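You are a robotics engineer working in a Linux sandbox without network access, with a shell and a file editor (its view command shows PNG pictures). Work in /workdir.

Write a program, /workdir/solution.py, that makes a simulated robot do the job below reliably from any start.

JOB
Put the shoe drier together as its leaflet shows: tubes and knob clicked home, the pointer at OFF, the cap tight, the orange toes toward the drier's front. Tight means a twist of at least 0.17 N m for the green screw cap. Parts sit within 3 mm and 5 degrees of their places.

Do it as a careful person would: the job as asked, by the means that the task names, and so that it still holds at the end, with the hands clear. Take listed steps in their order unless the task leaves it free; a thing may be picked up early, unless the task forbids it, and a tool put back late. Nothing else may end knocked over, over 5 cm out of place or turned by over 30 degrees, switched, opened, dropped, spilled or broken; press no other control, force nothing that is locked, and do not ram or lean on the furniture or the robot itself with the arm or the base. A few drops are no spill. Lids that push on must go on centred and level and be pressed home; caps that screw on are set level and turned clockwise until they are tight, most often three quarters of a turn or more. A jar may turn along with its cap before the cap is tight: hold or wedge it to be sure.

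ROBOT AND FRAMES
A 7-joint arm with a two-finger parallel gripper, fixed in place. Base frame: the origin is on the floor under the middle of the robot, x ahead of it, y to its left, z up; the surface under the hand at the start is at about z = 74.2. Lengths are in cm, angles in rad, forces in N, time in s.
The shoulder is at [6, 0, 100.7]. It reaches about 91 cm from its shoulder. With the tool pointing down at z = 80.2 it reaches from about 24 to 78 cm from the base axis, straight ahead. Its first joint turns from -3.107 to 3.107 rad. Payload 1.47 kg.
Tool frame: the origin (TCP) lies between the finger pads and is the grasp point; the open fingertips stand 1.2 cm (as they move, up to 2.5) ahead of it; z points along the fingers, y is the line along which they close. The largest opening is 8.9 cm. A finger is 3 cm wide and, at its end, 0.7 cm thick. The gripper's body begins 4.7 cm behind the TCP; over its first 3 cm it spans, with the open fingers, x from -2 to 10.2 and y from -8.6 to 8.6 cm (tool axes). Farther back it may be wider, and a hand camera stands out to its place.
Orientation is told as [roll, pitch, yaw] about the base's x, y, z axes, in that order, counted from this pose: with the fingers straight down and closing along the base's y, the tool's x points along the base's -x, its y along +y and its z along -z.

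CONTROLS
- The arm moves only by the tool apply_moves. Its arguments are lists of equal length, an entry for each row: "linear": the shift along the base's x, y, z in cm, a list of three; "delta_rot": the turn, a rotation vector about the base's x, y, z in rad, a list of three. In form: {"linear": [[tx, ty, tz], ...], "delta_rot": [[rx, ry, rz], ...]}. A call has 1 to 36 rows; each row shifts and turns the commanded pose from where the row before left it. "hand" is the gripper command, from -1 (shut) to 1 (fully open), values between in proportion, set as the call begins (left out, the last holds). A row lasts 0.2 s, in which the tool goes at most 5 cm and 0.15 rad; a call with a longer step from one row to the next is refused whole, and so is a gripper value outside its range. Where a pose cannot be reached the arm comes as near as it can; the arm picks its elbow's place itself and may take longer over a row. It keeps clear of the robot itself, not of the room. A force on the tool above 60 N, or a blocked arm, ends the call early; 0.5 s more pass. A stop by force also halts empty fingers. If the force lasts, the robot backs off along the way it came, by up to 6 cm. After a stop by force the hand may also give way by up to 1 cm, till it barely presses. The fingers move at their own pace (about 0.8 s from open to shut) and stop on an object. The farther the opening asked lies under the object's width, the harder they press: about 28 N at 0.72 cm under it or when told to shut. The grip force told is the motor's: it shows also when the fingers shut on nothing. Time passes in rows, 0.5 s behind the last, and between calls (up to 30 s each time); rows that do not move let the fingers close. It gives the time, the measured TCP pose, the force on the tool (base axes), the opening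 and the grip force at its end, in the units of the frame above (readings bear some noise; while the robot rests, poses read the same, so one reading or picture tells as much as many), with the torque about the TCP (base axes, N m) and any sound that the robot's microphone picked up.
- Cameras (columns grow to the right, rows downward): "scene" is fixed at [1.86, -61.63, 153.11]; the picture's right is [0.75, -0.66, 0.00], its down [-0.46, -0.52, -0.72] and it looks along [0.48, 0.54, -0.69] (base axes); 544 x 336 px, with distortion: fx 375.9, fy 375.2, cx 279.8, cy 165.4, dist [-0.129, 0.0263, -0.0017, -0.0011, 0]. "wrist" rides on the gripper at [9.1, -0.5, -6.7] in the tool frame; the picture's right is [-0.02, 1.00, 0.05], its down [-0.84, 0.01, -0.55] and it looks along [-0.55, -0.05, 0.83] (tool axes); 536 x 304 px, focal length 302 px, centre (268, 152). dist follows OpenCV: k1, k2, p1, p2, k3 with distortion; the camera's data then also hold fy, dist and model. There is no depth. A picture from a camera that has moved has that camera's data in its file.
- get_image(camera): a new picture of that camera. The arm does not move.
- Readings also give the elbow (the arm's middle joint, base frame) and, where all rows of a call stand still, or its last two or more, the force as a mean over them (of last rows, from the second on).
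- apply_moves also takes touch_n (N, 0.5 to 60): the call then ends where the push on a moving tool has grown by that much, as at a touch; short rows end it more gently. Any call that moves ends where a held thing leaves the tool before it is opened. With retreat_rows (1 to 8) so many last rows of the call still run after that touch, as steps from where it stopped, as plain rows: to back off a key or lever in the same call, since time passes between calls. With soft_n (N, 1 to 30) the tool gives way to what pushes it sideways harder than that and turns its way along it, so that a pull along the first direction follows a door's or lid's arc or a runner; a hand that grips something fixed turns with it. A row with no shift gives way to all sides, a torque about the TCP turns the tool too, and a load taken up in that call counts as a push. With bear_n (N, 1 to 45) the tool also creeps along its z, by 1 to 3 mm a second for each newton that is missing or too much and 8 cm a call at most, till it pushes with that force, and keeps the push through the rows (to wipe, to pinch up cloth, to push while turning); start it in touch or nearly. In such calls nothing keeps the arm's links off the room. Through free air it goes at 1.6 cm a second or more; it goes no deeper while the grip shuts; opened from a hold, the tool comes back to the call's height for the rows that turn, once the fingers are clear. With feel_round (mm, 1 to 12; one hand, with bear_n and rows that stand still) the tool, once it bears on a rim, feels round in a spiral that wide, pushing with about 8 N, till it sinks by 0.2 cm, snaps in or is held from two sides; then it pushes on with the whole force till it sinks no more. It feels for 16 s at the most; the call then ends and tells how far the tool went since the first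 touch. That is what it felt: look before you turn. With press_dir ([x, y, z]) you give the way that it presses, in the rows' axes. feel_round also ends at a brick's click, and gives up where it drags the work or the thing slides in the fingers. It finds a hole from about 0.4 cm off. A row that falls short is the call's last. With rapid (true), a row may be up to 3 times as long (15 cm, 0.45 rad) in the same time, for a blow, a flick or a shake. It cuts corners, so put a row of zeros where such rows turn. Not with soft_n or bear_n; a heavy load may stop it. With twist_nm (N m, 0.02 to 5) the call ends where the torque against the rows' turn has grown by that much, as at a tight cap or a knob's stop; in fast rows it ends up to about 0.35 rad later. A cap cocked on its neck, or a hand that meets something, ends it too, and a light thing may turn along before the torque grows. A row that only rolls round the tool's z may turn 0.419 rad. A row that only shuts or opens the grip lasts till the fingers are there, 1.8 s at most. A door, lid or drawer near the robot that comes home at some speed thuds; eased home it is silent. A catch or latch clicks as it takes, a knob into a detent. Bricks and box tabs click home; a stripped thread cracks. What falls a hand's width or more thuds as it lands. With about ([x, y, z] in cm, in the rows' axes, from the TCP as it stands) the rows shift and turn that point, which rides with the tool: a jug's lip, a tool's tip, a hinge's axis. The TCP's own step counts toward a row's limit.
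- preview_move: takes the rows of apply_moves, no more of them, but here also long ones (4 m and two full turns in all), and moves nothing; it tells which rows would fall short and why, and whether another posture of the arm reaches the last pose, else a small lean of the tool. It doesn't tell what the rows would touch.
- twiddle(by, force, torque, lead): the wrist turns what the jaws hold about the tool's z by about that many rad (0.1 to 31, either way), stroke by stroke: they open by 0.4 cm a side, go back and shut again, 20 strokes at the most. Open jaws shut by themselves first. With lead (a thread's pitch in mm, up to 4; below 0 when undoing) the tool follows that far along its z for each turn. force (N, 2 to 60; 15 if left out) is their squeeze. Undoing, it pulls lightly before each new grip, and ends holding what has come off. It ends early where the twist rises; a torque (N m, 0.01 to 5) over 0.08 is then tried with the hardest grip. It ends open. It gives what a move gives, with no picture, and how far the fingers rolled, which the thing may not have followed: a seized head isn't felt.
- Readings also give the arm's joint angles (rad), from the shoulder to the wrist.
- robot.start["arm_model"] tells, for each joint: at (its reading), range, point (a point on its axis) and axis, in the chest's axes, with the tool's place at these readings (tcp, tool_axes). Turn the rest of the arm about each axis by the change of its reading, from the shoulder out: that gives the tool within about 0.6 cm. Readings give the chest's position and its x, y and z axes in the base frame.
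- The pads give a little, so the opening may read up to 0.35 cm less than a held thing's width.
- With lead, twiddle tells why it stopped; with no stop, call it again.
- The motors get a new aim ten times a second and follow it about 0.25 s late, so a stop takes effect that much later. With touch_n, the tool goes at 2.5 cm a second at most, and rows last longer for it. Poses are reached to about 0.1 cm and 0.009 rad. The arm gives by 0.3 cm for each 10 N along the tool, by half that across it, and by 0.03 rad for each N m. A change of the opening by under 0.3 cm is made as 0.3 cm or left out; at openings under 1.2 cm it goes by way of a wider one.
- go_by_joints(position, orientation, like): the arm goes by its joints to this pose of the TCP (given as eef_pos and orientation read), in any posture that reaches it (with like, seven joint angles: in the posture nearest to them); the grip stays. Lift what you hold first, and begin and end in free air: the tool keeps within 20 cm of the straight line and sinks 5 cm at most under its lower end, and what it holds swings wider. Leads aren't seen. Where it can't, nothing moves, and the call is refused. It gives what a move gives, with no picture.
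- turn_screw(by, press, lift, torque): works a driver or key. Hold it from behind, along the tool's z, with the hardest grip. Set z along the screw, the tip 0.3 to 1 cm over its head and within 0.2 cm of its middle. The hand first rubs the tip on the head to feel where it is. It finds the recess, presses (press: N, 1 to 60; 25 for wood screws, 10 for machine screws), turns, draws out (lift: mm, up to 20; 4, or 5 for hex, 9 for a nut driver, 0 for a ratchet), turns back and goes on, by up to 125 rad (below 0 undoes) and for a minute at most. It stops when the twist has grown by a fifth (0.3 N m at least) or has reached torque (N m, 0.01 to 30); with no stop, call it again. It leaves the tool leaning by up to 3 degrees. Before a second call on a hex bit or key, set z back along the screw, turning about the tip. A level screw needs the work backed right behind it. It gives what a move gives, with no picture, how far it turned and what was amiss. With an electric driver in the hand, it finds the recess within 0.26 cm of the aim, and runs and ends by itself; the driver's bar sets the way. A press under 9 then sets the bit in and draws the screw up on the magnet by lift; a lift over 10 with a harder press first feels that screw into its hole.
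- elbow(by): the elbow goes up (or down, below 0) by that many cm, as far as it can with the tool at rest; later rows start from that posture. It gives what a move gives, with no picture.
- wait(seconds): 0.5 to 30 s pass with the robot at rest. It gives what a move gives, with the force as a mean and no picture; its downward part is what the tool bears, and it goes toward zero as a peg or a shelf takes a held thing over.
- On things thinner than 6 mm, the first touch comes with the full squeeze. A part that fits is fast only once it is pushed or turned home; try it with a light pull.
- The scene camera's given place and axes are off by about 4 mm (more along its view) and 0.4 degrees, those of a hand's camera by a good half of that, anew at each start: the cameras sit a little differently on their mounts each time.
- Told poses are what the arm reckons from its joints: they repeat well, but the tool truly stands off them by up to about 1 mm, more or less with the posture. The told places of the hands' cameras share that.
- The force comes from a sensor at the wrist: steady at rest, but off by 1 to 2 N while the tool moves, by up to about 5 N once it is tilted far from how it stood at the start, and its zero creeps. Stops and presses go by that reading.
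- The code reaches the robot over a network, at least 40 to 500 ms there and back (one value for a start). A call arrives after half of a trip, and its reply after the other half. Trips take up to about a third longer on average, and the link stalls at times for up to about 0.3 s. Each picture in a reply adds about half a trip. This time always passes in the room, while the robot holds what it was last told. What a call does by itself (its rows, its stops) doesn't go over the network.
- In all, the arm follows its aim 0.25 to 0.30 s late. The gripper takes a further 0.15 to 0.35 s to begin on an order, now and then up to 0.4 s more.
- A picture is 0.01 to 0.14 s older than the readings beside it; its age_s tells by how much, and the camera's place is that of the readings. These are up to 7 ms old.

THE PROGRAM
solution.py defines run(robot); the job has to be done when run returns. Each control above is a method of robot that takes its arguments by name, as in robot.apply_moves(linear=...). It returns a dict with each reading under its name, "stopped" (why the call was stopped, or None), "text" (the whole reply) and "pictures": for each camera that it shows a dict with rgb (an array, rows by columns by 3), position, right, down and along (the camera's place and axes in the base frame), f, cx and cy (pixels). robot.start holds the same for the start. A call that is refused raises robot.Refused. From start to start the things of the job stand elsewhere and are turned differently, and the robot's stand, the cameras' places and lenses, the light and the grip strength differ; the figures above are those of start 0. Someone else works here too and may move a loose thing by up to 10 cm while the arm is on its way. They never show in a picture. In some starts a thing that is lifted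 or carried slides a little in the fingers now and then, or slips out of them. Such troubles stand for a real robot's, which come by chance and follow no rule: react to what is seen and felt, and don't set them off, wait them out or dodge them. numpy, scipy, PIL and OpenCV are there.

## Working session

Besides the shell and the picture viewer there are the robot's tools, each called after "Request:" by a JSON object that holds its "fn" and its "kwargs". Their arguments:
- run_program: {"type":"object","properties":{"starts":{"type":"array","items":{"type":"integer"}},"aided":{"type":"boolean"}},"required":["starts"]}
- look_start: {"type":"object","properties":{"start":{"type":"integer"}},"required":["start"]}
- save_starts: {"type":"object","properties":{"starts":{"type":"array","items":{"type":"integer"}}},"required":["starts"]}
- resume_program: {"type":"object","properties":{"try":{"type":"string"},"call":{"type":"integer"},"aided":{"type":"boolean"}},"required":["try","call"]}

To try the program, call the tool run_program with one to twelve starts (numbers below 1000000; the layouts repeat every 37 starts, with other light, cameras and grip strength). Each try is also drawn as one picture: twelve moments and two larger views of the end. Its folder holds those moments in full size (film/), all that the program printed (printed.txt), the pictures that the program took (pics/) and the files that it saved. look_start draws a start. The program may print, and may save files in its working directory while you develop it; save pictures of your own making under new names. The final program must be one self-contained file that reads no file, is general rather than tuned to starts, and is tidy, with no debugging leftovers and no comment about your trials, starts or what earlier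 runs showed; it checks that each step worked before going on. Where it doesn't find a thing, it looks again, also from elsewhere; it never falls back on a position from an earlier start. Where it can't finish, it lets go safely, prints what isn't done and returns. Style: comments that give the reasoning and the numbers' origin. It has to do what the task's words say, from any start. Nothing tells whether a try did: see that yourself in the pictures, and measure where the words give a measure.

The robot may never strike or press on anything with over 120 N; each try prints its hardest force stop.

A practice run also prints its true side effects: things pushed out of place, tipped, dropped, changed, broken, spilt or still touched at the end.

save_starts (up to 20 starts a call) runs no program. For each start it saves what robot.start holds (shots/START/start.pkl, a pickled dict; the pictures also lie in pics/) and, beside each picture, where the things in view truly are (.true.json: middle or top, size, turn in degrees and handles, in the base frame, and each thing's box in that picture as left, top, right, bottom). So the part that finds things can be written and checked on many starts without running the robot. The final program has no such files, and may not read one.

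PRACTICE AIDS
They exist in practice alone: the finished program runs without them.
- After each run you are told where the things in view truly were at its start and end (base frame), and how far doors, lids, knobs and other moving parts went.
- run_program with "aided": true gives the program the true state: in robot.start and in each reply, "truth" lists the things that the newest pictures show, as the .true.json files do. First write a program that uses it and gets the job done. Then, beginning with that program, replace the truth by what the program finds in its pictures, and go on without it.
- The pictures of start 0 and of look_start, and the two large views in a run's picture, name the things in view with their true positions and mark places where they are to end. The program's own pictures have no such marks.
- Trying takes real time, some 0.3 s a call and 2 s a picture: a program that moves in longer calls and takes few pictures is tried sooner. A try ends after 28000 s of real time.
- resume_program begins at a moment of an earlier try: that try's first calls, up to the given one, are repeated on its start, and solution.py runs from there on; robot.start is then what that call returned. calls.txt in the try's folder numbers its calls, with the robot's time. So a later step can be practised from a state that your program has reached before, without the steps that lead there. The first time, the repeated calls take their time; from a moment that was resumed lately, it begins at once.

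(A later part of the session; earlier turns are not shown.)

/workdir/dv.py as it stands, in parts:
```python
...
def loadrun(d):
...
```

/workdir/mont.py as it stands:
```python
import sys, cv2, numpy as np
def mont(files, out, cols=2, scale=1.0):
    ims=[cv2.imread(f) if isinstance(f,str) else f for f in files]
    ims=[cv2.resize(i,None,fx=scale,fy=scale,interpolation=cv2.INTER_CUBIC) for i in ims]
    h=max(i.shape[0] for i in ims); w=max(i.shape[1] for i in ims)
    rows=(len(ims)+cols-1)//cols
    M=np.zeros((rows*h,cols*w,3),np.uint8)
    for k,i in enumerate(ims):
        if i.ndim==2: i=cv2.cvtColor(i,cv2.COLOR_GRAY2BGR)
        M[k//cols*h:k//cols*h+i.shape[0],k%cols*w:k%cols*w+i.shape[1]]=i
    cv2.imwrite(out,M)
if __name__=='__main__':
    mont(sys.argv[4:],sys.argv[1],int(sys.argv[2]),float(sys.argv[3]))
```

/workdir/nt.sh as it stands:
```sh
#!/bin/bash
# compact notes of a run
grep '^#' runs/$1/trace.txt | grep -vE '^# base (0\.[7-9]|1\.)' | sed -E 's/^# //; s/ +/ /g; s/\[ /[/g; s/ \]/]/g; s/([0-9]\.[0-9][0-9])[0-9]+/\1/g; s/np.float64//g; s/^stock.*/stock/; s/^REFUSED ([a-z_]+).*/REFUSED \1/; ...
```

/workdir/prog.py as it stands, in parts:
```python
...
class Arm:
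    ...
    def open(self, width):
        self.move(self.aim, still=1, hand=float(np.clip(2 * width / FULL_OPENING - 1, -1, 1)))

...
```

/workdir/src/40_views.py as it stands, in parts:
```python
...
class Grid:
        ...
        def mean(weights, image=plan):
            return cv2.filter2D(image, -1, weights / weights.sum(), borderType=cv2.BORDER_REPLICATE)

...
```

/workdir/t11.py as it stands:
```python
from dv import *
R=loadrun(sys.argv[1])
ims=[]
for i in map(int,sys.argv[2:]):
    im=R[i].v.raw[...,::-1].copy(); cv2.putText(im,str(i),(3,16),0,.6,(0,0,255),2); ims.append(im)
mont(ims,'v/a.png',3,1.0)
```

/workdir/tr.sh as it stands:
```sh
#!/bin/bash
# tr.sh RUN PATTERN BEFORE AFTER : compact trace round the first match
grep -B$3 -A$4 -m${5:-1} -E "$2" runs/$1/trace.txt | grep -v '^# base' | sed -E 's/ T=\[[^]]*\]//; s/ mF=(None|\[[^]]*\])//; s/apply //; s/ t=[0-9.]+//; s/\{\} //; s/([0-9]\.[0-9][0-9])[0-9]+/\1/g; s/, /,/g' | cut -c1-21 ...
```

Request:
{"fn": "run_program", "kwargs": {"starts": [111,112,113,114,115,116,117,118,119,120,121,122]}}

```text
start 111: the program ran to its end; ended at 904 s after 485 calls; force stops 0; side effects: none; picture: runs/018_start111/film.png
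truly, at the start (base frame, cm): shoe drier base middle [54.1, -11.5, 77.6], turned -120.0 degrees; orange shoe nozzle middle [67.6, 23.7, 78.2], turned -74.0 degrees; blue glove nozzle middle [36.2, -1.4, 78.0], turned 69.0 degrees; orange shoe nozzle middle [34.7, -8.2, 78.2], turned 165.0 degrees; blue glove nozzle middle [40.7, -38.6, 78.7], turned 68.0 degrees; air filter middle [36.3, -26.9, 77.8], turned 67.0 degrees; cedar scent block middle [46.5, 38.2, 75.9], turned -48.0 degrees; long air tube middle [55.5, 24.6, 81.5], turned 103.0 degrees; short air tube middle [51.7, -32.9, 79.2], turned 70.0 degrees; long air tube middle [57.7, 15.5, 81.5], turned 101.0 degrees; short air tube middle [48.2, -41.6, 79.2], turned 68.0 degrees; green screw cap middle [40.4, 13.7, 77.4], turned 37.0 degrees; black timer knob middle [32.5, -33.1, 76.9], turned -30.0 degrees; packing insert middle [48.2, 18.1, 75.2], turned -77.0 degrees
truly, at the end (base frame, cm): shoe drier base middle [54.0, -11.4, 77.6], turned -120.0 degrees; orange shoe nozzle middle [53.6, -17.2, 93.1], turned -121.0 degrees; blue glove nozzle middle [47.3, -17.5, 88.2], turned -120.0 degrees; orange shoe nozzle middle [58.8, -8.2, 93.1], turned -120.0 degrees; blue glove nozzle middle [55.8, -2.6, 88.2], turned -120.0 degrees; air filter middle [57.2, -13.3, 79.0], turned 60.0 degrees; long air tube middle [54.6, -17.8, 84.1], turned 60.0 degrees; short air tube middle [47.3, -17.5, 81.8], turned 60.0 degrees; long air tube middle [59.8, -8.8, 84.1], turned 60.0 degrees; short air tube middle [55.8, -2.6, 81.8], turned -120.0 degrees; green screw cap middle [52.7, -7.6, 81.2], turned -67.0 degrees; black timer knob middle [50.0, -12.3, 80.7], turned -121.0 degrees
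truly, parts that move: card box lid flap turns from 90 (shut) to 0 (open) degrees: 0 at the start, 0 to 0 on the way, 0 at the end; card box left lid wing turns from 90 (shut) to 0 (open) degrees: 0 at the start, 0 to 0 on the way, 0 at the end; card box left back ear turns from 90 (shut) to 0 (open) degrees: 0 at the start, 0 to 0 on the way, 0 at the end
knob: it is no longer where it was seen
The shoe drier is put together.

start 112: the program ran to its end; ended at 776 s after 441 calls; force stops 0; side effects: none; picture: runs/018_start112/film.png
truly, at the start (base frame, cm): shoe drier base middle [60.6, 12.7, 77.1], turned -95.0 degrees; orange shoe nozzle middle [49.1, 47.9, 78.7], turned -81.0 degrees; blue glove nozzle middle [46.2, 10.2, 77.5], turned 118.0 degrees; orange shoe nozzle middle [55.8, -7.9, 78.7], turned -95.0 degrees; blue glove nozzle middle [38.6, 7.2, 77.5], turned 69.0 degrees; air filter middle [47.6, -7.3, 77.4], turned 85.0 degrees; cedar scent block middle [49.5, 57.4, 75.2], turned 156.0 degrees; long air tube middle [61.3, 39.1, 81.6], turned 99.0 degrees; short air tube middle [66.3, -8.8, 78.9], turned -96.0 degrees; long air tube middle [65.5, -19.4, 81.6], turned 85.0 degrees; short air tube middle [59.6, 49.6, 78.9], turned -80.0 degrees; green screw cap middle [43.6, 37.2, 76.9], turned -1.0 degrees; black timer knob middle [48.1, -15.6, 76.4], turned -96.0 degrees; packing insert middle [56.2, -13.3, 74.4], turned -95.0 degrees
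truly, at the end (base frame, cm): shoe drier base middle [60.6, 12.7, 77.1], turned -95.0 degrees; orange shoe nozzle middle [64.0, 18.4, 94.8], turned -95.0 degrees; blue glove nozzle middle [56.5, 3.3, 89.3], turned 85.0 degrees; orange shoe nozzle middle [63.0, 6.5, 94.8], turned -95.0 degrees; blue glove nozzle middle [58.3, 22.7, 89.3], turned 85.0 degrees; air filter middle [64.8, 12.3, 78.7], turned 85.0 degrees; long air tube middle [64.3, 6.4, 84.6], turned -95.0 degrees; short air tube middle [58.3, 22.7, 81.9], turned -95.0 degrees; long air tube middle [65.4, 18.2, 84.6], turned -96.0 degrees; short air tube middle [56.5, 3.3, 81.9], turned 84.0 degrees; green screw cap middle [57.5, 16.1, 81.2], turned -176.0 degrees; black timer knob middle [56.9, 10.0, 80.7], turned -95.0 degrees
truly, parts that move: card box left lid wing turns from 90 (shut) to 0 (open) degrees: 0 at the start, 0 to 0 on the way, 0 at the end; card box left back ear turns from 90 (shut) to 0 (open) degrees: 0 at the start, 0 to 0 on the way, 0 at the end; card box lid turns from 90 (shut) to 0 (open) degrees: 0 at the start, 0 to 0 on the way, 0 at the end; card box lid flap turns from 90 (shut) to 0 (open) degrees: 0 at the start, 0 to 0 on the way, 0 at the end
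The shoe drier is put together.

start 113: the program ran to its end; ended at 712 s after 439 calls; force stops 0; side effects: none; picture: runs/018_start113/film.png
truly, at the start (base frame, cm): shoe drier base middle [43.2, 39.4, 78.3], turned -82.0 degrees; orange shoe nozzle middle [13.5, 68.2, 79.0], turned 39.0 degrees; blue glove nozzle middle [32.6, 26.2, 78.7], turned 104.0 degrees; orange shoe nozzle middle [23.6, 31.7, 79.0], turned -26.0 degrees; blue glove nozzle middle [39.6, 0.3, 78.7], turned -69.0 degrees; air filter middle [48.0, 11.9, 78.6], turned 142.0 degrees; cedar scent block middle [7.7, 44.2, 76.7], turned 57.0 degrees; long air tube middle [30.9, 56.2, 82.4], turned -56.0 degrees; short air tube middle [25.5, 64.1, 80.0], turned -56.0 degrees; long air tube middle [65.8, 19.4, 82.4], turned -35.0 degrees; short air tube middle [58.2, 25.2, 80.0], turned -38.0 degrees; green screw cap middle [14.9, 45.3, 78.2], turned 5.0 degrees; black timer knob middle [54.6, 7.3, 77.7], turned -58.0 degrees; packing insert middle [21.0, 55.2, 75.9], turned -56.0 degrees; shoe drier leaflet middle [64.3, 61.3, 88.2], turned -55.0 degrees
truly, at the end (base frame, cm): shoe drier base middle [43.2, 39.4, 78.3], turned -82.0 degrees; orange shoe nozzle middle [46.6, 34.4, 94.2], turned -81.0 degrees; blue glove nozzle middle [41.7, 30.3, 89.2], turned 98.0 degrees; orange shoe nozzle middle [45.0, 45.0, 94.2], turned -81.0 degrees; blue glove nozzle middle [39.1, 47.6, 89.2], turned 98.0 degrees; air filter middle [47.0, 39.9, 79.8], turned 98.0 degrees; long air tube middle [46.2, 45.2, 85.0], turned -82.0 degrees; short air tube middle [39.1, 47.6, 82.7], turned -82.0 degrees; long air tube middle [47.7, 34.6, 85.0], turned -82.0 degrees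; short air tube middle [41.7, 30.3, 82.7], turned 98.0 degrees; green screw cap middle [39.8, 41.6, 82.0], turned -179.0 degrees; black timer knob middle [40.6, 36.2, 81.5], turned -83.0 degrees; packing insert middle [21.0, 55.2, 75.9], turned -56.0 degrees
truly, parts that move: card box left lid wing turns from 90 (shut) to 0 (open) degrees: 0 at the start, 0 to 0 on the way, 0 at the end; card box left back ear turns from 90 (shut) to 0 (open) degrees: 0 at the start, 0 to 0 on the way, 0 at the end; card box lid flap turns from 90 (shut) to 0 (open) degrees: 0 at the start, 0 to 0 on the way, 0 at the end
The shoe drier is put together.

start 114: the program ran to its end; ended at 993 s after 623 calls; force stops 0; side effects: none; picture: runs/018_start114/film.png
truly, at the start (base frame, cm): shoe drier base middle [48.7, -0.8, 76.9], turned -104.0 degrees; orange shoe nozzle middle [50.6, 47.4, 77.6], turned -146.0 degrees; blue glove nozzle middle [49.8, 22.8, 78.2], turned 90.0 degrees; orange shoe nozzle middle [33.6, -1.1, 77.6], turned 162.0 degrees; blue glove nozzle middle [42.3, -34.5, 78.2], turned 67.0 degrees; air filter middle [37.6, -20.9, 77.2], turned 67.0 degrees; cedar scent block middle [30.4, 25.7, 75.0], turned 91.0 degrees; long air tube middle [59.1, 33.4, 81.4], turned 90.0 degrees; short air tube middle [50.8, -38.1, 78.7], turned -113.0 degrees; long air tube middle [59.1, 22.7, 81.4], turned -91.0 degrees; short air tube middle [55.0, -28.3, 78.7], turned 67.0 degrees; green screw cap middle [37.8, 21.8, 76.7], turned -105.0 degrees; black timer knob middle [34.3, -29.6, 76.2], turned -161.0 degrees; packing insert middle [43.9, -29.4, 74.1], turned -113.0 degrees
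truly, at the end (base frame, cm): shoe drier base middle [48.7, -0.7, 76.9], turned -104.0 degrees; orange shoe nozzle middle [50.1, -7.3, 94.7], turned -104.0 degrees; blue glove nozzle middle [48.0, 9.6, 89.1], turned 75.0 degrees; orange shoe nozzle middle [53.0, 4.3, 94.7], turned -104.0 degrees; blue glove nozzle middle [43.2, -9.5, 89.1], turned 76.0 degrees; air filter middle [52.8, -1.8, 78.5], turned 76.0 degrees; long air tube middle [54.3, 4.0, 84.4], turned 76.0 degrees; short air tube middle [48.0, 9.6, 81.7], turned 76.0 degrees; long air tube middle [51.4, -7.6, 84.4], turned 76.0 degrees; short air tube middle [43.2, -9.5, 81.7], turned 76.0 degrees; green screw cap middle [46.1, 3.1, 81.0], turned -43.0 degrees; black timer knob middle [44.6, -2.9, 80.5], turned -105.0 degrees
truly, parts that move: card box left lid wing turns from 90 (shut) to 0 (open) degrees: 0 at the start, 0 to 0 on the way, 0 at the end; card box left back ear turns from 90 (shut) to 0 (open) degrees: 0 at the start, 0 to 0 on the way, 0 at the end; card box lid turns from 90 (shut) to 0 (open) degrees: 0 at the start, 0 to 0 on the way, 0 at the end; card box lid flap turns from 90 (shut) to 0 (open) degrees: 0 at the start, 0 to 0 on the way, 0 at the end
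orange nozzle: the part slipped out of the fingers
orange nozzle: the part slipped out of the fingers
The shoe drier is put together.

start 115: the program ran to its end; ended at 739 s after 443 calls; force stops 0; side effects: none; picture: runs/018_start115/film.png
truly, at the start (base frame, cm): shoe drier base middle [58.3, 0.2, 76.9], turned 83.0 degrees; orange shoe nozzle middle [53.9, 44.6, 77.6], turned -83.0 degrees; blue glove nozzle middle [36.3, 5.1, 77.3], turned -140.0 degrees; orange shoe nozzle middle [74.2, -27.9, 77.6], turned 94.0 degrees; blue glove nozzle middle [32.0, -26.5, 77.3], turned -103.0 degrees; air filter middle [42.3, -21.7, 77.2], turned 82.0 degrees; cedar scent block middle [30.2, 7.8, 75.0], turned -178.0 degrees; long air tube middle [56.4, 34.4, 81.4], turned 101.0 degrees; short air tube middle [58.5, 23.8, 78.7], turned 101.0 degrees; long air tube middle [59.7, -35.0, 81.4], turned 82.0 degrees; short air tube middle [61.2, -24.3, 78.7], turned 82.0 degrees; green screw cap middle [38.9, 21.2, 76.7], turned -138.0 degrees; black timer knob middle [39.8, -31.4, 76.2], turned 170.0 degrees; packing insert middle [50.6, -28.3, 74.1], turned -98.0 degrees
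truly, at the end (base frame, cm): shoe drier base middle [58.3, 0.2, 76.9], turned 83.0 degrees; orange shoe nozzle middle [56.1, 6.6, 94.9], turned 83.0 degrees; blue glove nozzle middle [60.2, -10.1, 89.2], turned 82.0 degrees; orange shoe nozzle middle [54.6, -5.4, 94.9], turned 83.0 degrees; blue glove nozzle middle [62.8, 9.6, 89.2], turned 83.0 degrees; air filter middle [54.0, 0.7, 78.5], turned 83.0 degrees; long air tube middle [53.3, -5.3, 84.5], turned -97.0 degrees; short air tube middle [60.2, -10.1, 81.8], turned 82.0 degrees; long air tube middle [54.8, 6.7, 84.5], turned -97.0 degrees; short air tube middle [62.8, 9.6, 81.8], turned 83.0 degrees; green screw cap middle [61.3, -3.4, 81.0], turned 86.0 degrees; black timer knob middle [62.1, 2.8, 80.5], turned 83.0 degrees; shoe drier leaflet middle [82.8, -0.6, 86.3], turned -92.0 degrees
truly, parts that move: card box left lid wing turns from 90 (shut) to 0 (open) degrees: 0 at the start, 0 to 0 on the way, 0 at the end; card box left back ear turns from 90 (shut) to 0 (open) degrees: 0 at the start, 0 to 0 on the way, 0 at the end; card box lid flap turns from 90 (shut) to 0 (open) degrees: 0 at the start, 0 to 0 on the way, 0 at the end
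The shoe drier is put together.

start 116: the program ran to its end; ended at 737 s after 461 calls; force stops 0; side effects: none; picture: runs/018_start116/film.png
truly, at the start (base frame, cm): shoe drier base middle [41.4, 45.3, 77.1], turned -36.0 degrees; orange shoe nozzle middle [5.8, 68.7, 77.7], turned 33.0 degrees; blue glove nozzle middle [34.0, 70.2, 77.5], turned -47.0 degrees; orange shoe nozzle middle [31.9, 35.1, 77.7], turned 117.0 degrees; blue glove nozzle middle [60.5, 40.8, 77.5], turned 154.0 degrees; air filter middle [43.1, 20.3, 77.3], turned 129.0 degrees; cedar scent block middle [22.4, 37.3, 75.4], turned 119.0 degrees; long air tube middle [62.1, 23.5, 81.1], turned 129.0 degrees; short air tube middle [23.4, 67.3, 78.7], turned -39.0 degrees; long air tube middle [56.1, 30.9, 81.1], turned 129.0 degrees; short air tube middle [30.7, 61.3, 78.7], turned -39.0 degrees; green screw cap middle [18.7, 48.3, 76.9], turned 0.0 degrees; black timer knob middle [48.3, 15.3, 76.4], turned -146.0 degrees; packing insert middle [21.5, 57.6, 74.6], turned -39.0 degrees
truly, at the end (base frame, cm): shoe drier base middle [41.4, 45.3, 77.1], turned -36.0 degrees; orange shoe nozzle middle [38.6, 50.6, 92.9], turned -36.0 degrees; blue glove nozzle middle [46.7, 37.9, 87.9], turned -37.0 degrees; orange shoe nozzle middle [47.2, 44.3, 92.9], turned -36.0 degrees; blue glove nozzle middle [32.7, 48.2, 87.9], turned -36.0 degrees; air filter middle [43.6, 48.4, 78.5], turned 144.0 degrees; long air tube middle [47.9, 45.3, 83.7], turned 144.0 degrees; short air tube middle [46.7, 37.9, 81.4], turned 144.0 degrees; long air tube middle [39.3, 51.5, 83.7], turned 144.0 degrees; short air tube middle [32.7, 48.2, 81.4], turned -36.0 degrees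; green screw cap middle [37.4, 44.5, 80.7], turned -162.0 degrees; black timer knob middle [41.8, 41.3, 80.2], turned -36.0 degrees; packing insert middle [21.5, 57.6, 74.6], turned -40.0 degrees
truly, parts that move: card box lid flap turns from 90 (shut) to 0 (open) degrees: 0 at the start, 0 to 0 on the way, 0 at the end; card box left lid wing turns from 90 (shut) to 0 (open) degrees: 0 at the start, 0 to 0 on the way, 0 at the end; card box left back ear turns from 90 (shut) to 0 (open) degrees: 0 at the start, 0 to 0 on the way, 0 at the end
The shoe drier is put together.

start 117: the program ran to its end; ended at 862 s after 511 calls; force stops 0; side effects: none; picture: runs/018_start117/film.png
truly, at the start (base frame, cm): shoe drier base middle [50.5, 43.0, 78.3], turned -67.0 degrees; orange shoe nozzle middle [14.8, 71.4, 78.9], turned -41.0 degrees; blue glove nozzle middle [31.5, 38.0, 78.7], turned -7.0 degrees; orange shoe nozzle middle [40.3, 33.5, 78.9], turned -164.0 degrees; blue glove nozzle middle [72.0, 6.4, 78.7], turned 122.0 degrees; air filter middle [31.9, 58.5, 78.5], turned -50.0 degrees; cedar scent block middle [46.5, 65.1, 76.6], turned 122.0 degrees; long air tube middle [13.0, 55.0, 82.2], turned -51.0 degrees; short air tube middle [49.5, 11.0, 79.9], turned -46.0 degrees; long air tube middle [19.0, 47.7, 82.2], turned -50.0 degrees; short air tube middle [56.3, 4.5, 79.9], turned -43.0 degrees; green screw cap middle [63.6, 21.5, 78.1], turned -107.0 degrees; black timer knob middle [27.5, 64.0, 77.6], turned -57.0 degrees; packing insert middle [58.9, 14.0, 75.8], turned 136.0 degrees
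truly, at the end (base frame, cm): shoe drier base middle [50.4, 42.9, 78.3], turned -66.0 degrees; orange shoe nozzle middle [54.9, 39.2, 94.0], turned -67.0 degrees; blue glove nozzle middle [51.3, 33.9, 89.1], turned -66.0 degrees; orange shoe nozzle middle [50.6, 48.8, 94.0], turned -65.0 degrees; blue glove nozzle middle [44.2, 49.7, 89.1], turned -66.0 degrees; air filter middle [53.8, 44.5, 79.8], turned -66.0 degrees; long air tube middle [56.0, 39.6, 84.9], turned -66.0 degrees; short air tube middle [44.2, 49.7, 82.6], turned -66.0 degrees; long air tube middle [51.7, 49.3, 84.9], turned -66.0 degrees; short air tube middle [51.3, 33.8, 82.6], turned -66.0 degrees; green screw cap middle [46.5, 44.2, 81.9], turned 39.0 degrees; black timer knob middle [48.7, 39.2, 81.4], turned -66.0 degrees
truly, parts that move: card box left lid wing turns from 90 (shut) to 0 (open) degrees: 0 at the start, 0 to 0 on the way, 0 at the end; card box left back ear turns from 90 (shut) to 0 (open) degrees: 0 at the start, 0 to 0 on the way, 0 at the end; card box lid flap turns from 90 (shut) to 0 (open) degrees: 0 at the start, 0 to 0 on the way, 0 at the end
cap: it is no longer where it was seen
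The shoe drier is put together.

start 118: the program ran to its end; ended at 730 s after 455 calls; force stops 0; side effects: none; picture: runs/018_start118/film.png
truly, at the start (base frame, cm): shoe drier base middle [52.5, -0.1, 77.6], turned -78.0 degrees; orange shoe nozzle middle [39.1, 16.9, 78.2], turned 112.0 degrees; blue glove nozzle middle [64.9, 11.0, 78.0], turned -71.0 degrees; orange shoe nozzle middle [71.1, -21.2, 78.2], turned 162.0 degrees; blue glove nozzle middle [32.6, 0.7, 78.0], turned -56.0 degrees; air filter middle [36.2, -21.7, 77.8], turned 101.0 degrees; cedar scent block middle [64.0, 19.6, 75.9], turned -157.0 degrees; long air tube middle [49.8, 41.2, 81.6], turned 96.0 degrees; short air tube middle [52.8, -18.5, 79.2], turned 100.0 degrees; long air tube middle [50.8, 31.7, 81.6], turned 97.0 degrees; short air tube middle [54.6, -27.8, 79.2], turned 101.0 degrees; green screw cap middle [31.8, 31.1, 77.4], turned 107.0 degrees; black timer knob middle [37.3, -30.0, 76.9], turned -80.0 degrees; packing insert middle [41.6, 35.5, 75.1], turned -84.0 degrees; shoe drier leaflet middle [79.2, 6.5, 87.4], turned -88.0 degrees; air freshener can middle [45.5, 58.0, 84.9], turned -112.0 degrees
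truly, at the end (base frame, cm): shoe drier base middle [52.4, -0.1, 77.6], turned -78.0 degrees; orange shoe nozzle middle [56.0, -4.7, 93.4], turned -77.0 degrees; blue glove nozzle middle [47.8, 7.9, 88.4], turned -78.0 degrees; orange shoe nozzle middle [53.9, 5.7, 93.4], turned -78.0 degrees; blue glove nozzle middle [51.4, -9.2, 88.4], turned -78.0 degrees; air filter middle [56.1, 0.7, 79.0], turned 102.0 degrees; long air tube middle [55.0, 5.9, 84.3], turned 102.0 degrees; short air tube middle [47.8, 7.9, 81.9], turned 102.0 degrees; long air tube middle [57.2, -4.5, 84.3], turned -78.0 degrees; short air tube middle [51.4, -9.2, 81.9], turned 102.0 degrees; green screw cap middle [48.9, 2.0, 81.2], turned -123.0 degrees; black timer knob middle [50.0, -3.4, 80.8], turned -78.0 degrees; shoe drier leaflet middle [79.2, 6.5, 87.4], turned -88.0 degrees
truly, parts that move: card box lid flap turns from 90 (shut) to 0 (open) degrees: 0 at the start, 0 to 0 on the way, 0 at the end; card box lid turns from 90 (shut) to 0 (open) degrees: 0 at the start, 0 to 0 on the way, 0 at the end; card box left lid wing turns from 90 (shut) to 0 (open) degrees: 0 at the start, 0 to 0 on the way, 0 at the end; card box left back ear turns from 90 (shut) to 0 (open) degrees: 0 at the start, 0 to 0 on the way, 0 at the end
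The shoe drier is put together.

start 119: the program ran to its end; ended at 706 s after 436 calls; force stops 0; side effects: none; picture: runs/018_start119/film.png
truly, at the start (base frame, cm): shoe drier base middle [42.4, 47.7, 78.1], turned -25.0 degrees; orange shoe nozzle middle [7.4, 68.0, 78.8], turned 42.0 degrees; blue glove nozzle middle [24.0, 38.0, 78.6], turned -126.0 degrees; orange shoe nozzle middle [35.3, 30.9, 78.8], turned -174.0 degrees; blue glove nozzle middle [62.5, 43.9, 78.6], turned 146.0 degrees; air filter middle [47.6, 19.8, 78.4], turned 134.0 degrees; cedar scent block middle [18.3, 35.7, 76.3], turned -33.0 degrees; long air tube middle [20.1, 70.6, 82.5], turned 141.0 degrees; short air tube middle [61.0, 32.6, 79.9], turned -47.0 degrees; long air tube middle [68.3, 25.1, 82.5], turned -46.0 degrees; short air tube middle [28.2, 64.0, 79.9], turned 142.0 degrees; green screw cap middle [14.9, 48.6, 77.9], turned 149.0 degrees; black timer knob middle [55.1, 14.5, 77.4], turned -4.0 degrees; packing insert middle [18.1, 59.8, 75.4], turned -39.0 degrees; shoe drier leaflet middle [55.3, 70.5, 87.6], turned -44.0 degrees
truly, at the end (base frame, cm): shoe drier base middle [42.3, 47.6, 78.1], turned -24.0 degrees; orange shoe nozzle middle [38.1, 52.6, 95.6], turned -24.0 degrees; blue glove nozzle middle [32.2, 48.6, 90.1], turned 156.0 degrees; orange shoe nozzle middle [48.8, 47.8, 95.6], turned -23.0 degrees; blue glove nozzle middle [49.8, 40.8, 90.1], turned 156.0 degrees; air filter middle [44.0, 51.4, 79.7], turned 155.0 degrees; long air tube middle [49.3, 49.0, 85.5], turned 156.0 degrees; short air tube middle [32.2, 48.6, 82.9], turned -24.0 degrees; long air tube middle [38.6, 53.8, 85.5], turned -24.0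 degrees; short air tube middle [49.8, 40.8, 82.9], turned 155.0 degrees; green screw cap middle [38.1, 45.8, 82.2], turned 4.0 degrees; black timer knob middle [43.7, 43.3, 81.6], turned -24.0 degrees; shoe drier leaflet middle [55.3, 70.5, 87.6], turned -44.0 degrees
truly, parts that move: card box lid flap turns from 90 (shut) to 0 (open) degrees: 0 at the start, 0 to 0 on the way, 0 at the end; card box left lid wing turns from 90 (shut) to 0 (open) degrees: 0 at the start, 0 to 0 on the way, 0 at the end; card box left back ear turns from 90 (shut) to 0 (open) degrees: 0 at the start, 0 to 0 on the way, 0 at the end
The shoe drier is put together.

start 120: the program ran to its end; ended at 708 s after 454 calls; force stops 0; side effects: none; picture: runs/018_start120/film.png
truly, at the start (base frame, cm): shoe drier base middle [51.5, -4.5, 76.8], turned -103.0 degrees; orange shoe nozzle middle [71.9, 19.3, 77.5], turned 156.0 degrees; blue glove nozzle middle [52.8, 39.6, 77.3], turned 142.0 degrees; orange shoe nozzle middle [36.9, 1.3, 77.5], turned -28.0 degrees; blue glove nozzle middle [37.7, -44.6, 77.3], turned -126.0 degrees; air filter middle [33.7, -25.1, 77.1], turned 84.0 degrees; cedar scent block middle [31.8, 32.4, 75.0], turned 139.0 degrees; long air tube middle [51.0, -37.6, 81.3], turned -96.0 degrees; short air tube middle [56.7, 15.3, 78.7], turned 78.0 degrees; long air tube middle [58.8, 25.6, 81.3], turned -102.0 degrees; short air tube middle [52.2, -27.1, 78.7], turned -99.0 degrees; green screw cap middle [36.5, 21.2, 76.6], turned -143.0 degrees; black timer knob middle [32.5, -37.0, 76.1], turned -19.0 degrees; packing insert middle [48.3, 22.5, 74.1], turned -102.0 degrees
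truly, at the end (base frame, cm): shoe drier base middle [51.5, -4.5, 76.8], turned -103.0 degrees; orange shoe nozzle middle [55.7, 0.5, 94.4], turned -104.0 degrees; blue glove nozzle middle [50.7, 5.6, 88.9], turned -103.0 degrees; orange shoe nozzle middle [53.0, -11.0, 94.4], turned -103.0 degrees; blue glove nozzle middle [46.2, -13.2, 88.9], turned -103.0 degrees; air filter middle [55.6, -5.5, 78.4], turned 77.0 degrees; long air tube middle [54.3, -11.3, 84.3], turned -103.0 degrees; short air tube middle [46.2, -13.3, 81.6], turned 77.0 degrees; long air tube middle [57.0, 0.2, 84.3], turned -104.0 degrees; short air tube middle [50.7, 5.6, 81.6], turned -103.0 degrees; green screw cap middle [48.9, -0.8, 80.9], turned -9.0 degrees; black timer knob middle [47.5, -6.7, 80.4], turned -102.0 degrees
truly, parts that move: card box lid flap turns from 90 (shut) to 0 (open) degrees: 0 at the start, 0 to 0 on the way, 0 at the end; card box lid turns from 90 (shut) to 0 (open) degrees: 0 at the start, 0 to 0 on the way, 0 at the end; card box left lid wing turns from 90 (shut) to 0 (open) degrees: 0 at the start, 0 to 0 on the way, 0 at the end; card box left back ear turns from 90 (shut) to 0 (open) degrees: 0 at the start, 0 to 0 on the way, 0 at the end
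The shoe drier is put together.

start 121: the program ran to its end; ended at 1035 s after 508 calls; force stops 0; side effects: none; picture: runs/018_start121/film.png
truly, at the start (base frame, cm): shoe drier base middle [40.3, 46.1, 78.6], turned -71.0 degrees; orange shoe nozzle middle [32.9, 29.4, 79.3], turned -22.0 degrees; blue glove nozzle middle [7.1, 39.6, 79.1], turned -33.0 degrees; orange shoe nozzle middle [27.8, 21.7, 79.3], turned 80.0 degrees; blue glove nozzle middle [62.7, 38.9, 79.1], turned 67.0 degrees; air filter middle [6.0, 61.4, 78.9], turned 124.0 degrees; cedar scent block middle [16.6, 32.5, 76.8], turned 167.0 degrees; long air tube middle [59.8, 28.4, 83.0], turned 126.0 degrees; short air tube middle [65.9, 20.0, 80.4], turned 126.0 degrees; long air tube middle [27.1, 63.0, 83.0], turned 124.0 degrees; short air tube middle [21.3, 71.6, 80.4], turned 124.0 degrees; green screw cap middle [50.9, 7.1, 78.4], turned -71.0 degrees; black timer knob middle [13.5, 51.1, 77.9], turned -91.0 degrees; packing insert middle [55.2, 18.5, 75.9], turned -54.0 degrees
truly, at the end (base frame, cm): shoe drier base middle [40.3, 46.1, 78.6], turned -71.0 degrees; orange shoe nozzle middle [41.0, 52.5, 96.0], turned -70.0 degrees; blue glove nozzle middle [34.2, 54.1, 90.5], turned 110.0 degrees; orange shoe nozzle middle [45.0, 41.6, 96.0], turned -71.0 degrees; blue glove nozzle middle [40.6, 36.1, 90.5], turned 109.0 degrees; air filter middle [44.2, 47.5, 80.2], turned 110.0 degrees; long air tube middle [46.1, 42.0, 85.9], turned 109.0 degrees; short air tube middle [34.2, 54.1, 83.3], turned -71.0 degrees; long air tube middle [42.3, 53.0, 85.9], turned 110.0 degrees; short air tube middle [40.5, 36.0, 83.3], turned -71.0 degrees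; green screw cap middle [36.1, 47.8, 82.6], turned 176.0 degrees; black timer knob middle [38.2, 42.1, 82.1], turned -69.0 degrees; shoe drier leaflet middle [57.9, 67.1, 88.2], turned -49.0 degrees
truly, parts that move: card box left lid wing turns from 90 (shut) to 0 (open) degrees: 0 at the start, 0 to 0 on the way, 0 at the end; card box left back ear turns from 90 (shut) to 0 (open) degrees: 0 at the start, 0 to 0 on the way, 0 at the end; card box lid flap turns from 90 (shut) to 0 (open) degrees: 0 at the start, 0 to 0 on the way, 0 at the end
cedar: it is no longer where it was seen
The shoe drier is put together.

start 122: the program ran to its end; ended at 1030 s after 620 calls; force stops 0; side effects: none; picture: runs/018_start122/film.png
truly, at the start (base frame, cm): shoe drier base middle [52.7, 3.0, 78.4], turned -95.0 degrees; orange shoe nozzle middle [38.6, 11.6, 79.1], turned -37.0 degrees; blue glove nozzle middle [67.3, 3.3, 78.8], turned 77.0 degrees; orange shoe nozzle middle [23.4, -26.0, 79.1], turned -51.0 degrees; blue glove nozzle middle [33.4, 2.0, 78.8], turned 7.0 degrees; air filter middle [39.4, -18.2, 78.7], turned 79.0 degrees; cedar scent block middle [27.5, 11.3, 76.4], turned 11.0 degrees; long air tube middle [55.5, 26.2, 82.9], turned 84.0 degrees; short air tube middle [56.2, -32.4, 80.2], turned -99.0 degrees; long air tube middle [58.2, -21.8, 82.9], turned 79.0 degrees; short air tube middle [56.6, 36.9, 80.2], turned -98.0 degrees; green screw cap middle [36.5, 30.5, 78.2], turned 157.0 degrees; black timer knob middle [37.2, -25.9, 77.6], turned -25.0 degrees; packing insert middle [47.4, -25.3, 75.6], turned -101.0 degrees
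truly, at the end (base frame, cm): shoe drier base middle [52.7, 3.0, 78.4], turned -95.0 degrees; orange shoe nozzle middle [56.2, 8.8, 96.4], turned -94.0 degrees; blue glove nozzle middle [50.3, 13.2, 90.7], turned 85.0 degrees; orange shoe nozzle middle [55.2, -3.3, 96.4], turned -95.0 degrees; blue glove nozzle middle [48.7, -6.7, 90.7], turned -95.0 degrees; air filter middle [57.0, 2.7, 80.0], turned 85.0 degrees; long air tube middle [56.5, -3.4, 86.0], turned 85.0 degrees; short air tube middle [50.3, 13.2, 83.3], turned 85.0 degrees; long air tube middle [57.5, 8.7, 86.0], turned 86.0 degrees; short air tube middle [48.6, -6.6, 83.3], turned 85.0 degrees; green screw cap middle [49.5, 6.4, 82.5], turned -10.0 degrees; black timer knob middle [49.0, 0.2, 82.0], turned -95.0 degrees
truly, parts that move: card box left lid wing turns from 90 (shut) to 0 (open) degrees: 0 at the start, 0 to 0 on the way, 0 at the end; card box lid flap turns from 90 (shut) to 0 (open) degrees: 0 at the start, 0 to 0 on the way, 0 at the end; card box lid turns from 90 (shut) to 0 (open) degrees: 0 at the start, 0 to 0 on the way, 0 at the end
blue nozzle: it does not go into its seat
The shoe drier is put together.
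```

```bash
cd /workdir; cp -r src /tmp/src_018; python3 st.py 018; grep -h SPARE runs/018*/trace.txt | tr '\n' ' '; echo; ./nt.sh 018_start122 | grep "PLAN blue" | cut -c1-1500; ./nt.sh 018_start114 | grep "PLAN orange" | cut -c1-520
```

```text
start111 fil:sinks3 kno:refit-0.00/0.0 T! kno:seat0.10 p-0.7 p-0.5 tw26:[0.21 0.29 0.63] top-0.05 cpu64
start112 fil:held0.59,-0.09,-0.01 p1.0 p0.7 tw18:[0.17 0.36 0.76] top-0.07 sho:sinks2 cpu125
start113 fil:sinks2 p-1.2 p-1.8 tw15:[0.16 0.13 0.46] top0.08 sho:sinks2 lon:sinks2 blu:grip0.51 blu:grip0.51 cpu45
start114 fil:sinks4 p-0.8 p-0.6 tw22:[0.16 0.18 0.46] top-0.07 blu:grip0.50 blu:grip0.50 blu:sinks2 T! ora:seat-0.01 ora:stage c10.7 l-70 T! ora:seat0.00 ora:stage c9.3 l75 ora:stage c5.5 l60 cpu122
start115 ced:sinks2 p0.0 p0.1 tw20:[0.18 0.4  0.74] top0.07 blu:grip0.57 blu:grip0.52 cpu47
start116 ced:sinks3 fil:sinks2 p0.6 p0.3 tw25:[0.27 0.35 0.45] top0.03 blu:plan c2.2 l30 blu:grip0.73 ora:sinks2 ora:held1.00,-0.06,-0.06 cpu51
start117 ced:stage c2.8 l-15 fil:sinks2 p0.0 kno:base0.70 p-0.4 cap:refit0.46/0.1 T! cap:seat0.33 tw25:[0.39 0.4  0.52] top-0.02 cpu69
start118 p1.5 p-0.1 p0.3 tw21:[0.06 0.25 0.67] top0.07 sho:sinks2 lon:slid0.9 lon:sinks2 blu:grip0.48 blu:grip0.48 ora:seat0.61 cpu43
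start119 p-0.4 p-0.3 cap:held0.94,-0.05,-0.05 tw25:[0.27 0.27 0.54] top0.23 sho:sinks2 blu:grip0.61 blu:grip0.74 cpu53
start120 ced:sinks2 fil:sinks3 p-1.7 p0.9 p1.8 tw28:[0.25 0.37 0.57] top0.11 sho:sinks2 blu:grip0.52 blu:grip0.56 cpu41
start121 ced:refit0.01/0.0 T! fil:sinks2 p1.0 p1.3 cap:stage c3.2 l-22 tw18:[0.13 0.19 0.86] top-0.07 ora:seat0.61 cpu70
start122 ced:sinks2 p0.7 p0.2 tw19:[0.19 0.28 0.51] top0.13 blu:grip0.52 blu:slid2.5 blu:held0.65,-1.18,-0.15 blu:slid-0.5 blu:held0.71,0.31,0.04 blu:held0.67,-0.04,-0.01 T! blu:seat0.00 blu:sinks27 blu:grip0.56 blu:grip0.52 cpu57
# SPARE -0.666 
PLAN blue nozzle True .27 .00 .00|refit blue nozzle .92 [-.01 -.07 .]|grip .51|touch 2.53|held [.43 .65] [-1.18 -.10] -.14|sink -.67 [.06 -.07]|sink -.67 [.04 -.06]|sink -.66 [-.04 -.05]|sink -.64 [-.03 -.04]|sink -.65 [.2 -.07]|sink -.64 [.20 -.05]|sink -.46 [-.22 -.08]|sink -.45 [-.22 -.05]|touch -.48|held [.54 .71] [.31 .02] .03|sink -.92 [.08 -.08]|sink -.91 [.08 -.04]|sink -.94 [.09 -.00]|sink -.94 [.08 .00]|sink -.96 [.06 -.08]|sink -.95 [.06 -.02]|sink -1.09 [.3 -.07]|sink -1.08 [.29 -.09]|sink -1.99 [-.25 -.09]|touch .12|held [.65 .66] [-.04 -.00] -.00|sink -.80 [.04 -.06]|sink -.80 [.04 -.07]|sink -1.45 [.28 -.01]|sink -.79 [.06 .00]|sink -.80 [.09 .00]|sink -.82 [.07 -.09]|sink -.81 [.08 -.08]|sink -1.86 [-.27 .11]|sink -.80 [.04 -.11]|sink -.79 [.07 -.12]|TROUBLE it does not go into its seat|in seat .00|scores [.94 .84 .95 .90]|stock
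PLAN blue nozzle True .09 .00 .00|refit blue nozzle .89 [-.03 -.00 .]|grip .55|touch .04|held [.94 .95] [.04 -.02] .00|sink -.00 [.00 -.03]|in seat .84
PLAN blue nozzle True .27 .00 .00|refit blue nozzle .92 [.01 -.02 .]|grip .51|touch .26|held [.99 .97] [.02 -.02] .00|sink -.00 [.03 -.06]|in seat .90
PLAN orange nozzle True .16 .00 .00|refit orange nozzle .89 [-.01 .03 -.]|grip -.01|TROUBLE the part slipped out of the fingers|in seat .83|in seat .74|in seat -.01|scores [.92 .82]|stock
PLAN orange nozzle True .51 .00 .00|refit orange nozzle .76 [.03 -.03 -.]|grip -.01|touch .03|held [.92 .84] [.05 -.00] .01|sink -.01 [.02 -.02]|in seat .76|inspect [(.86)] 4 (array([59.29 , 13.31, 75.14]), array([.99, -.08, .06])) [59.29 13.30 75.14] [.99 -.09 .06]
PLAN orange nozzle False 10.66 3.88 -70.00|refit orange nozzle .81 [.25 .03 .]|grip -.14|TROUBLE the part slipped out of the fingers|in seat .67|in seat .76|in seat .82|in seat .00|scores [.85]|stock|inspect [(.85)] 4 (array([58.96, 13.27, 75.14]), array([.99, -.06, .06])) [58.94 13.28 75.14] [.99 -.07 .06]
PLAN orange nozzle False 9.27 2.19 75.00|refit orange nozzle .83 [.06 -.02 .]|grip -.18|inspect [(.89)] 4 (array([61.29, -4.69, 75.14]), array([.61, -.78, .06])) [61.18 -4.65 75.14] [.59 -.80 .06]
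PLAN orange nozzle False 5.50 3.95 60.00|refit orange nozzle .89 [.04 -.09 -.]|grip -.40
PLAN orange nozzle True 1.65 .52 7.50|refit orange nozzle .92 [-.25 .09 .]|grip -.01|touch .02|held [.96 .76] [.06 -.02] .01|sink -.03 [.00 -.03]|in seat .81|in seat .66|in seat .72|in seat .83|in seat .82|cpu 121.89|
```

```bash
cd /workdir && ./tr.sh 018_start122 "touch 2.5" 14 3 | cut -c1-150; echo; ./tr.sh 018_start114 "grip -0.14" 3 3 | cut -c1-190; ./tr.sh 018_start117 "refit cap 0.4" 2 1 | cut -c1-150
```

```text
  340 {'touch_n': 6} p=[33.36,2.04,80.81] o=[-0.00,-0.00,-3.03] F=[-0.5,0.2,0.2] w=3.8 j7=-0.04 ez=130.0  
  341 {'hand': -1.0} p=[33.36,2.04,80.82] o=[-0.00,-0.00,-3.03] F=[-0.6,0.0,0.5] w=2.12 j7=-0.04 ez=130.0  
# grip 0.51
  342 p=[33.34,2.03,83.82] o=[-0.00,-0.00,-3.03] F=[-0.5,0.1,0.3] w=1.52 j7=-0.04 ez=129.21  
  343 go_by p=[33.38,2.1,97.48] o=[-0.00,-0.00,-3.03] F=[-0.4,-0.1,0.1] w=1.52 j7=-0.03 ez=126.51  
  344 go_by p=[50.8,13.18,97.42] o=[0.0,-0.00,-1.64] F=[-0.4,0.2,0.4] w=1.52 j7=-1.20 ez=130.1  
  345 look[64]
  346 {'touch_n': 3} p=[50.86,13.12,97.0] o=[-0.00,-0.00,-1.65] F=[-0.7,0.1,0.9] w=1.52 j7=-1.20 ez=129.99 stopped in row 6: the force on the tool cha
  347 p=[50.84,13.08,97.53] o=[0.0,-0.00,-1.65] F=[-0.1,0.3,0.1] w=1.52 j7=-1.20 ez=130.08  
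  348 look[65]
  349 p=[50.8,13.22,97.53] o=[0.00,0.00,-1.65] F=[-0.6,0.2,0.1] w=1.52 j7=-1.20 ez=130.11  
  350 {'touch_n': 2.5} p=[50.89,13.21,97.01] o=[0.00,0.00,-1.65] F=[-0.3,0.0,0.9] w=1.52 j7=-1.21 ez=130.02 stopped in row 8: the force on the tool ch
# touch 2.53
  351 p=[50.89,13.22,97.79] o=[-0.00,0.00,-1.65] F=[0.1,0.0,0.3] w=1.52 j7=-1.21 ez=130.1  
# held [0.43 0.65] [-1.18 -0.10] -0.14
  352 p=[50.3,13.07,97.41] o=[0.00,0.14,-1.64] F=[-0.2,0.1,0.1] w=1.52 j7=-1.33 ez=130.29  

  485 p=[62.64,12.84,81.27] o=[-0.00,0.28,-0.11] F=[0.2,0.2,0.8] w=5.6 j7=-2.86 ez=118.19  
  486 {'touch_n': 6} p=[61.42,13.08,77.29] o=[-0.00,0.28,-0.11] F=[0.4,0.2,0.9] w=5.6 j7=-2.86 ez=117.81  
  487 {'hand': -1.0} p=[61.43,13.07,77.28] o=[-0.00,0.28,-0.11] F=[0.3,0.2,1.0] w=3.25 j7=-2.86 ez=117.81  
# grip -0.14
  488 p=[61.41,12.96,80.29] o=[0.00,0.28,-0.11] F=[0.7,0.2,0.9] w=1.95 j7=-2.86 ez=119.0 stopped in row 3: the held thing left the tool; the commanded pose is now the measured one 
# TROUBLE the part slipped out of the fingers
  489 {'hand': -1.0} p=[61.4,12.97,80.29] o=[0.00,0.28,-0.11] F=[0.7,0.1,0.8] w=0.0 j7=-2.86 ez=118.91  
  149 {'hand': 0.40} p=[63.53,21.47,84.05] o=[0.0,0.00,-2.35] F=[-0.4,0.1,0.0] w=6.21 j7=-0.42 ez=121.69  
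  150 look[39]
# refit cap 0.46 [0.05 0.01 0.   ]
# TROUBLE it is no longer where it was seen
```

```bash
cd /workdir && cat > t46.py <<'EOF'
import glob,re,numpy as np
np.set_printoptions(precision=2,suppress=True,linewidth=200)
D=[];G={}
for f in sorted(glob.glob('runs/01[2-8]*/trace.txt')):
    cur=None; d={}
    for l in open(f):
        if l.startswith('# PLAN'): cur=l[7:10]
        for k in ('top','touch'):
            if l.startswith('# '+k): d[cur+k]=float(l.split()[2])
        if l.startswith('# grip'): G.setdefault(cur,[]).append(float(l.split()[2]))
    K=['captop','knotop','shotop','lontop','cedtouch','filtouch','knotouch','captouch']
    if all(k in d for k in K): D.append([d[k] for k in K])
D=np.array(D); print(len(D),K); print(D.mean(0),D.std(0)); print(np.corrcoef(D.T)[0]); print(D[np.argsort(-D[:,0])[:5]]); print(D.min(0),D.max(0)); print((D[:,0]-D[:,1]).std(),np.sort(D[:,0]-D[:,1])[[0,1,-2,-1]])
for k,v in G.items(): print(k,len(v),np.sort(v)[[0,1,2,-3,-2,-1]])
EOF
python3 t46.py; python3 t11.py 018_start117 39; python3 - <<'EOF'
from dv import *
R=loadrun('018_start117'); a=R[39].v.raw[...,::-1]; R=loadrun('018_start122'); mont([a,R[65].v.raw[...,::-1]],'v/a.png',2,1.0)
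EOF
```

```text
Traceback (most recent call last):
  File "/workdir/t46.py", line 9, in <module>
    if l.startswith('# '+k): d[cur+k]=float(l.split()[2])
                               ~~~^~
TypeError: unsupported operand type(s) for +: 'NoneType' and 'str'
```

View /workdir/v/a.png

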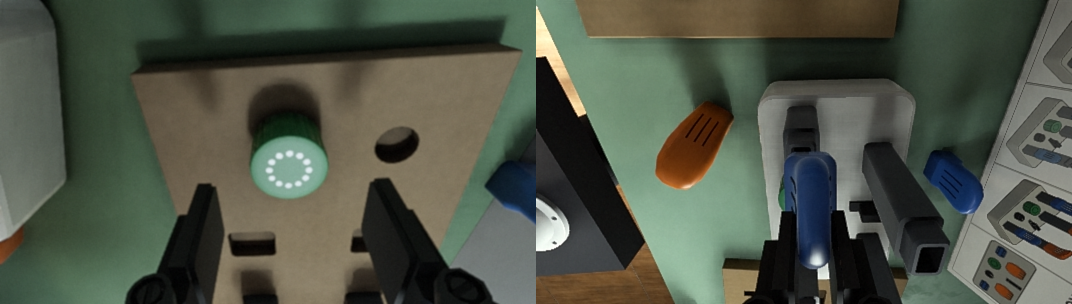

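```bash
cd /workdir && sed -i "s/cur=None/cur='x'/" t46.py && python3 t46.py; grep -h "^# refit" runs/01[1-8]*/trace.txt | sed -E 's/ (tube|nozzle)//' | awk '$4<0.62{print $3,$4,$5,$6,$7}' | sort -k2 -n | tr '\n' '|'; echo; grep -h "^# in seat" runs/01[4-8]*/trace.txt | awk '$4<0.66{print $4, (NF>4?"e":"c")}' | sort -n | tr '\n' ' '; echo;  grep -h "^# base" runs/01[4-8]*/trace.txt | awk '$3<0.72{print $3}' | sort -n | tr '\n' ' '
```

```text
41 ['captop', 'knotop', 'shotop', 'lontop', 'cedtouch', 'filtouch', 'knotouch', 'captouch']
[ 0.04  0.14  0.15  0.13  0.01  0.02  0.05 -0.  ] [0.06 0.07 0.07 0.13 0.03 0.19 0.02 0.09]
[ 1.    0.88  0.96  0.31 -0.01  0.17  0.06 -0.08]
[[ 0.23  0.34  0.36  0.34  0.04 -0.05  0.07  0.02]
 [ 0.15  0.23  0.25  0.22  0.01  0.02  0.06  0.02]
 [ 0.13  0.22  0.23  0.24  0.03 -0.07  0.03  0.04]
 [ 0.11  0.22  0.26  0.22  0.01 -0.09  0.04  0.03]
 [ 0.1   0.09  0.2   0.17 -0.02 -0.01  0.04  0.01]]
[-0.07 -0.04  0.03 -0.59 -0.04 -0.1   0.   -0.47] [0.23 0.34 0.36 0.34 0.14 0.88 0.08 0.1 ]
0.03287303645660762 [-0.15 -0.14  0.01  0.02]
ced 56 [-0.05 -0.04 -0.03  0.06  0.06  0.07]
fil 53 [-0.07 -0.03  0.01  0.2   0.21  0.29]
kno 103 [-0.17 -0.13 -0.13  0.12  0.16  0.16]
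cap 209 [-4.1  -0.07 -0.07  0.07  0.07  0.07]
sho 96 [-0.03 -0.03 -0.03  0.05  0.07  0.12]
lon 96 [-0.03 -0.03 -0.03  0.04  0.04  0.08]
blu 99 [-0.06 -0.04 -0.04  0.73  0.74  0.75]
ora 116 [-3.61 -1.03 -0.62  0.14  0.14  0.17]
cap 0.000 [0. 0. 0.]|filter 0.000 [0. 0. 0.]|knob -0.000 [0. 0. 0.]|orange 0.007 [-0.088 0.074 0.|cedar 0.008 [-0.001 -0.026 -0.|knob 0.008 [ 0.066 0.042|cap 0.021 [-0.139 0.148 -0.|cap 0.021 [0.124 0.024 0.|knob 0.033 [0.011 0.054 0.|cedar 0.038 [-0.083 -0.006 -0.|cedar 0.039 [-0.087 0.546 -0.|orange 0.062 [0.086 0.01 0.|orange 0.067 [ 0.099 0.043|long 0.202 [-0.031 0.06 -0.|cap 0.461 [0.058 0.014 0.|cap 0.532 [ 0.076 -0.119|cap 0.546 [-0.065 -0.057 0.|orange 0.560 [ 0.008 -0.021|orange 0.574 [-0.011 -0.007 -0.|cap 0.581 [-0. -0.059 0.|cap 0.591 [-0.091 0.026 0.|filter 0.600 [-0.004 0.056 0.|long 0.603 [-0.206 -0.089 -0.|cap 0.617 [-0.126 0.047 0.|
-0.031 c -0.026 c -0.026 c -0.020 c -0.018 c -0.017 c -0.011 c -0.000 c -0.000 c -0.000 c -0.000 c -0.000 c -0.000 c 0.000 c 0.000 c 0.000 c 0.000 c 0.000 c 0.000 c 0.000 c 0.000 c 0.000 c 0.000 c 0.000 c 0.000 c 0.000 c 0.000 c 0.000 c 0.000 c 0.000 c 0.000 c 0.000 c 0.001 c 0.003 c 0.016 c 0.087 e 0.102 e 0.140 e 0.327 e 0.347 e 0.375 e 0.383 e 0.572 c 0.580 e 0.588 c 0.595 c 0.595 e 0.607 c 0.607 c 0.612 c 0.613 c 0.630 c 0.630 e 0.640 c 0.646 c 0.648 c 0.649 e 0.654 c 0.654 c 
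0.337 0.493 0.703 
```

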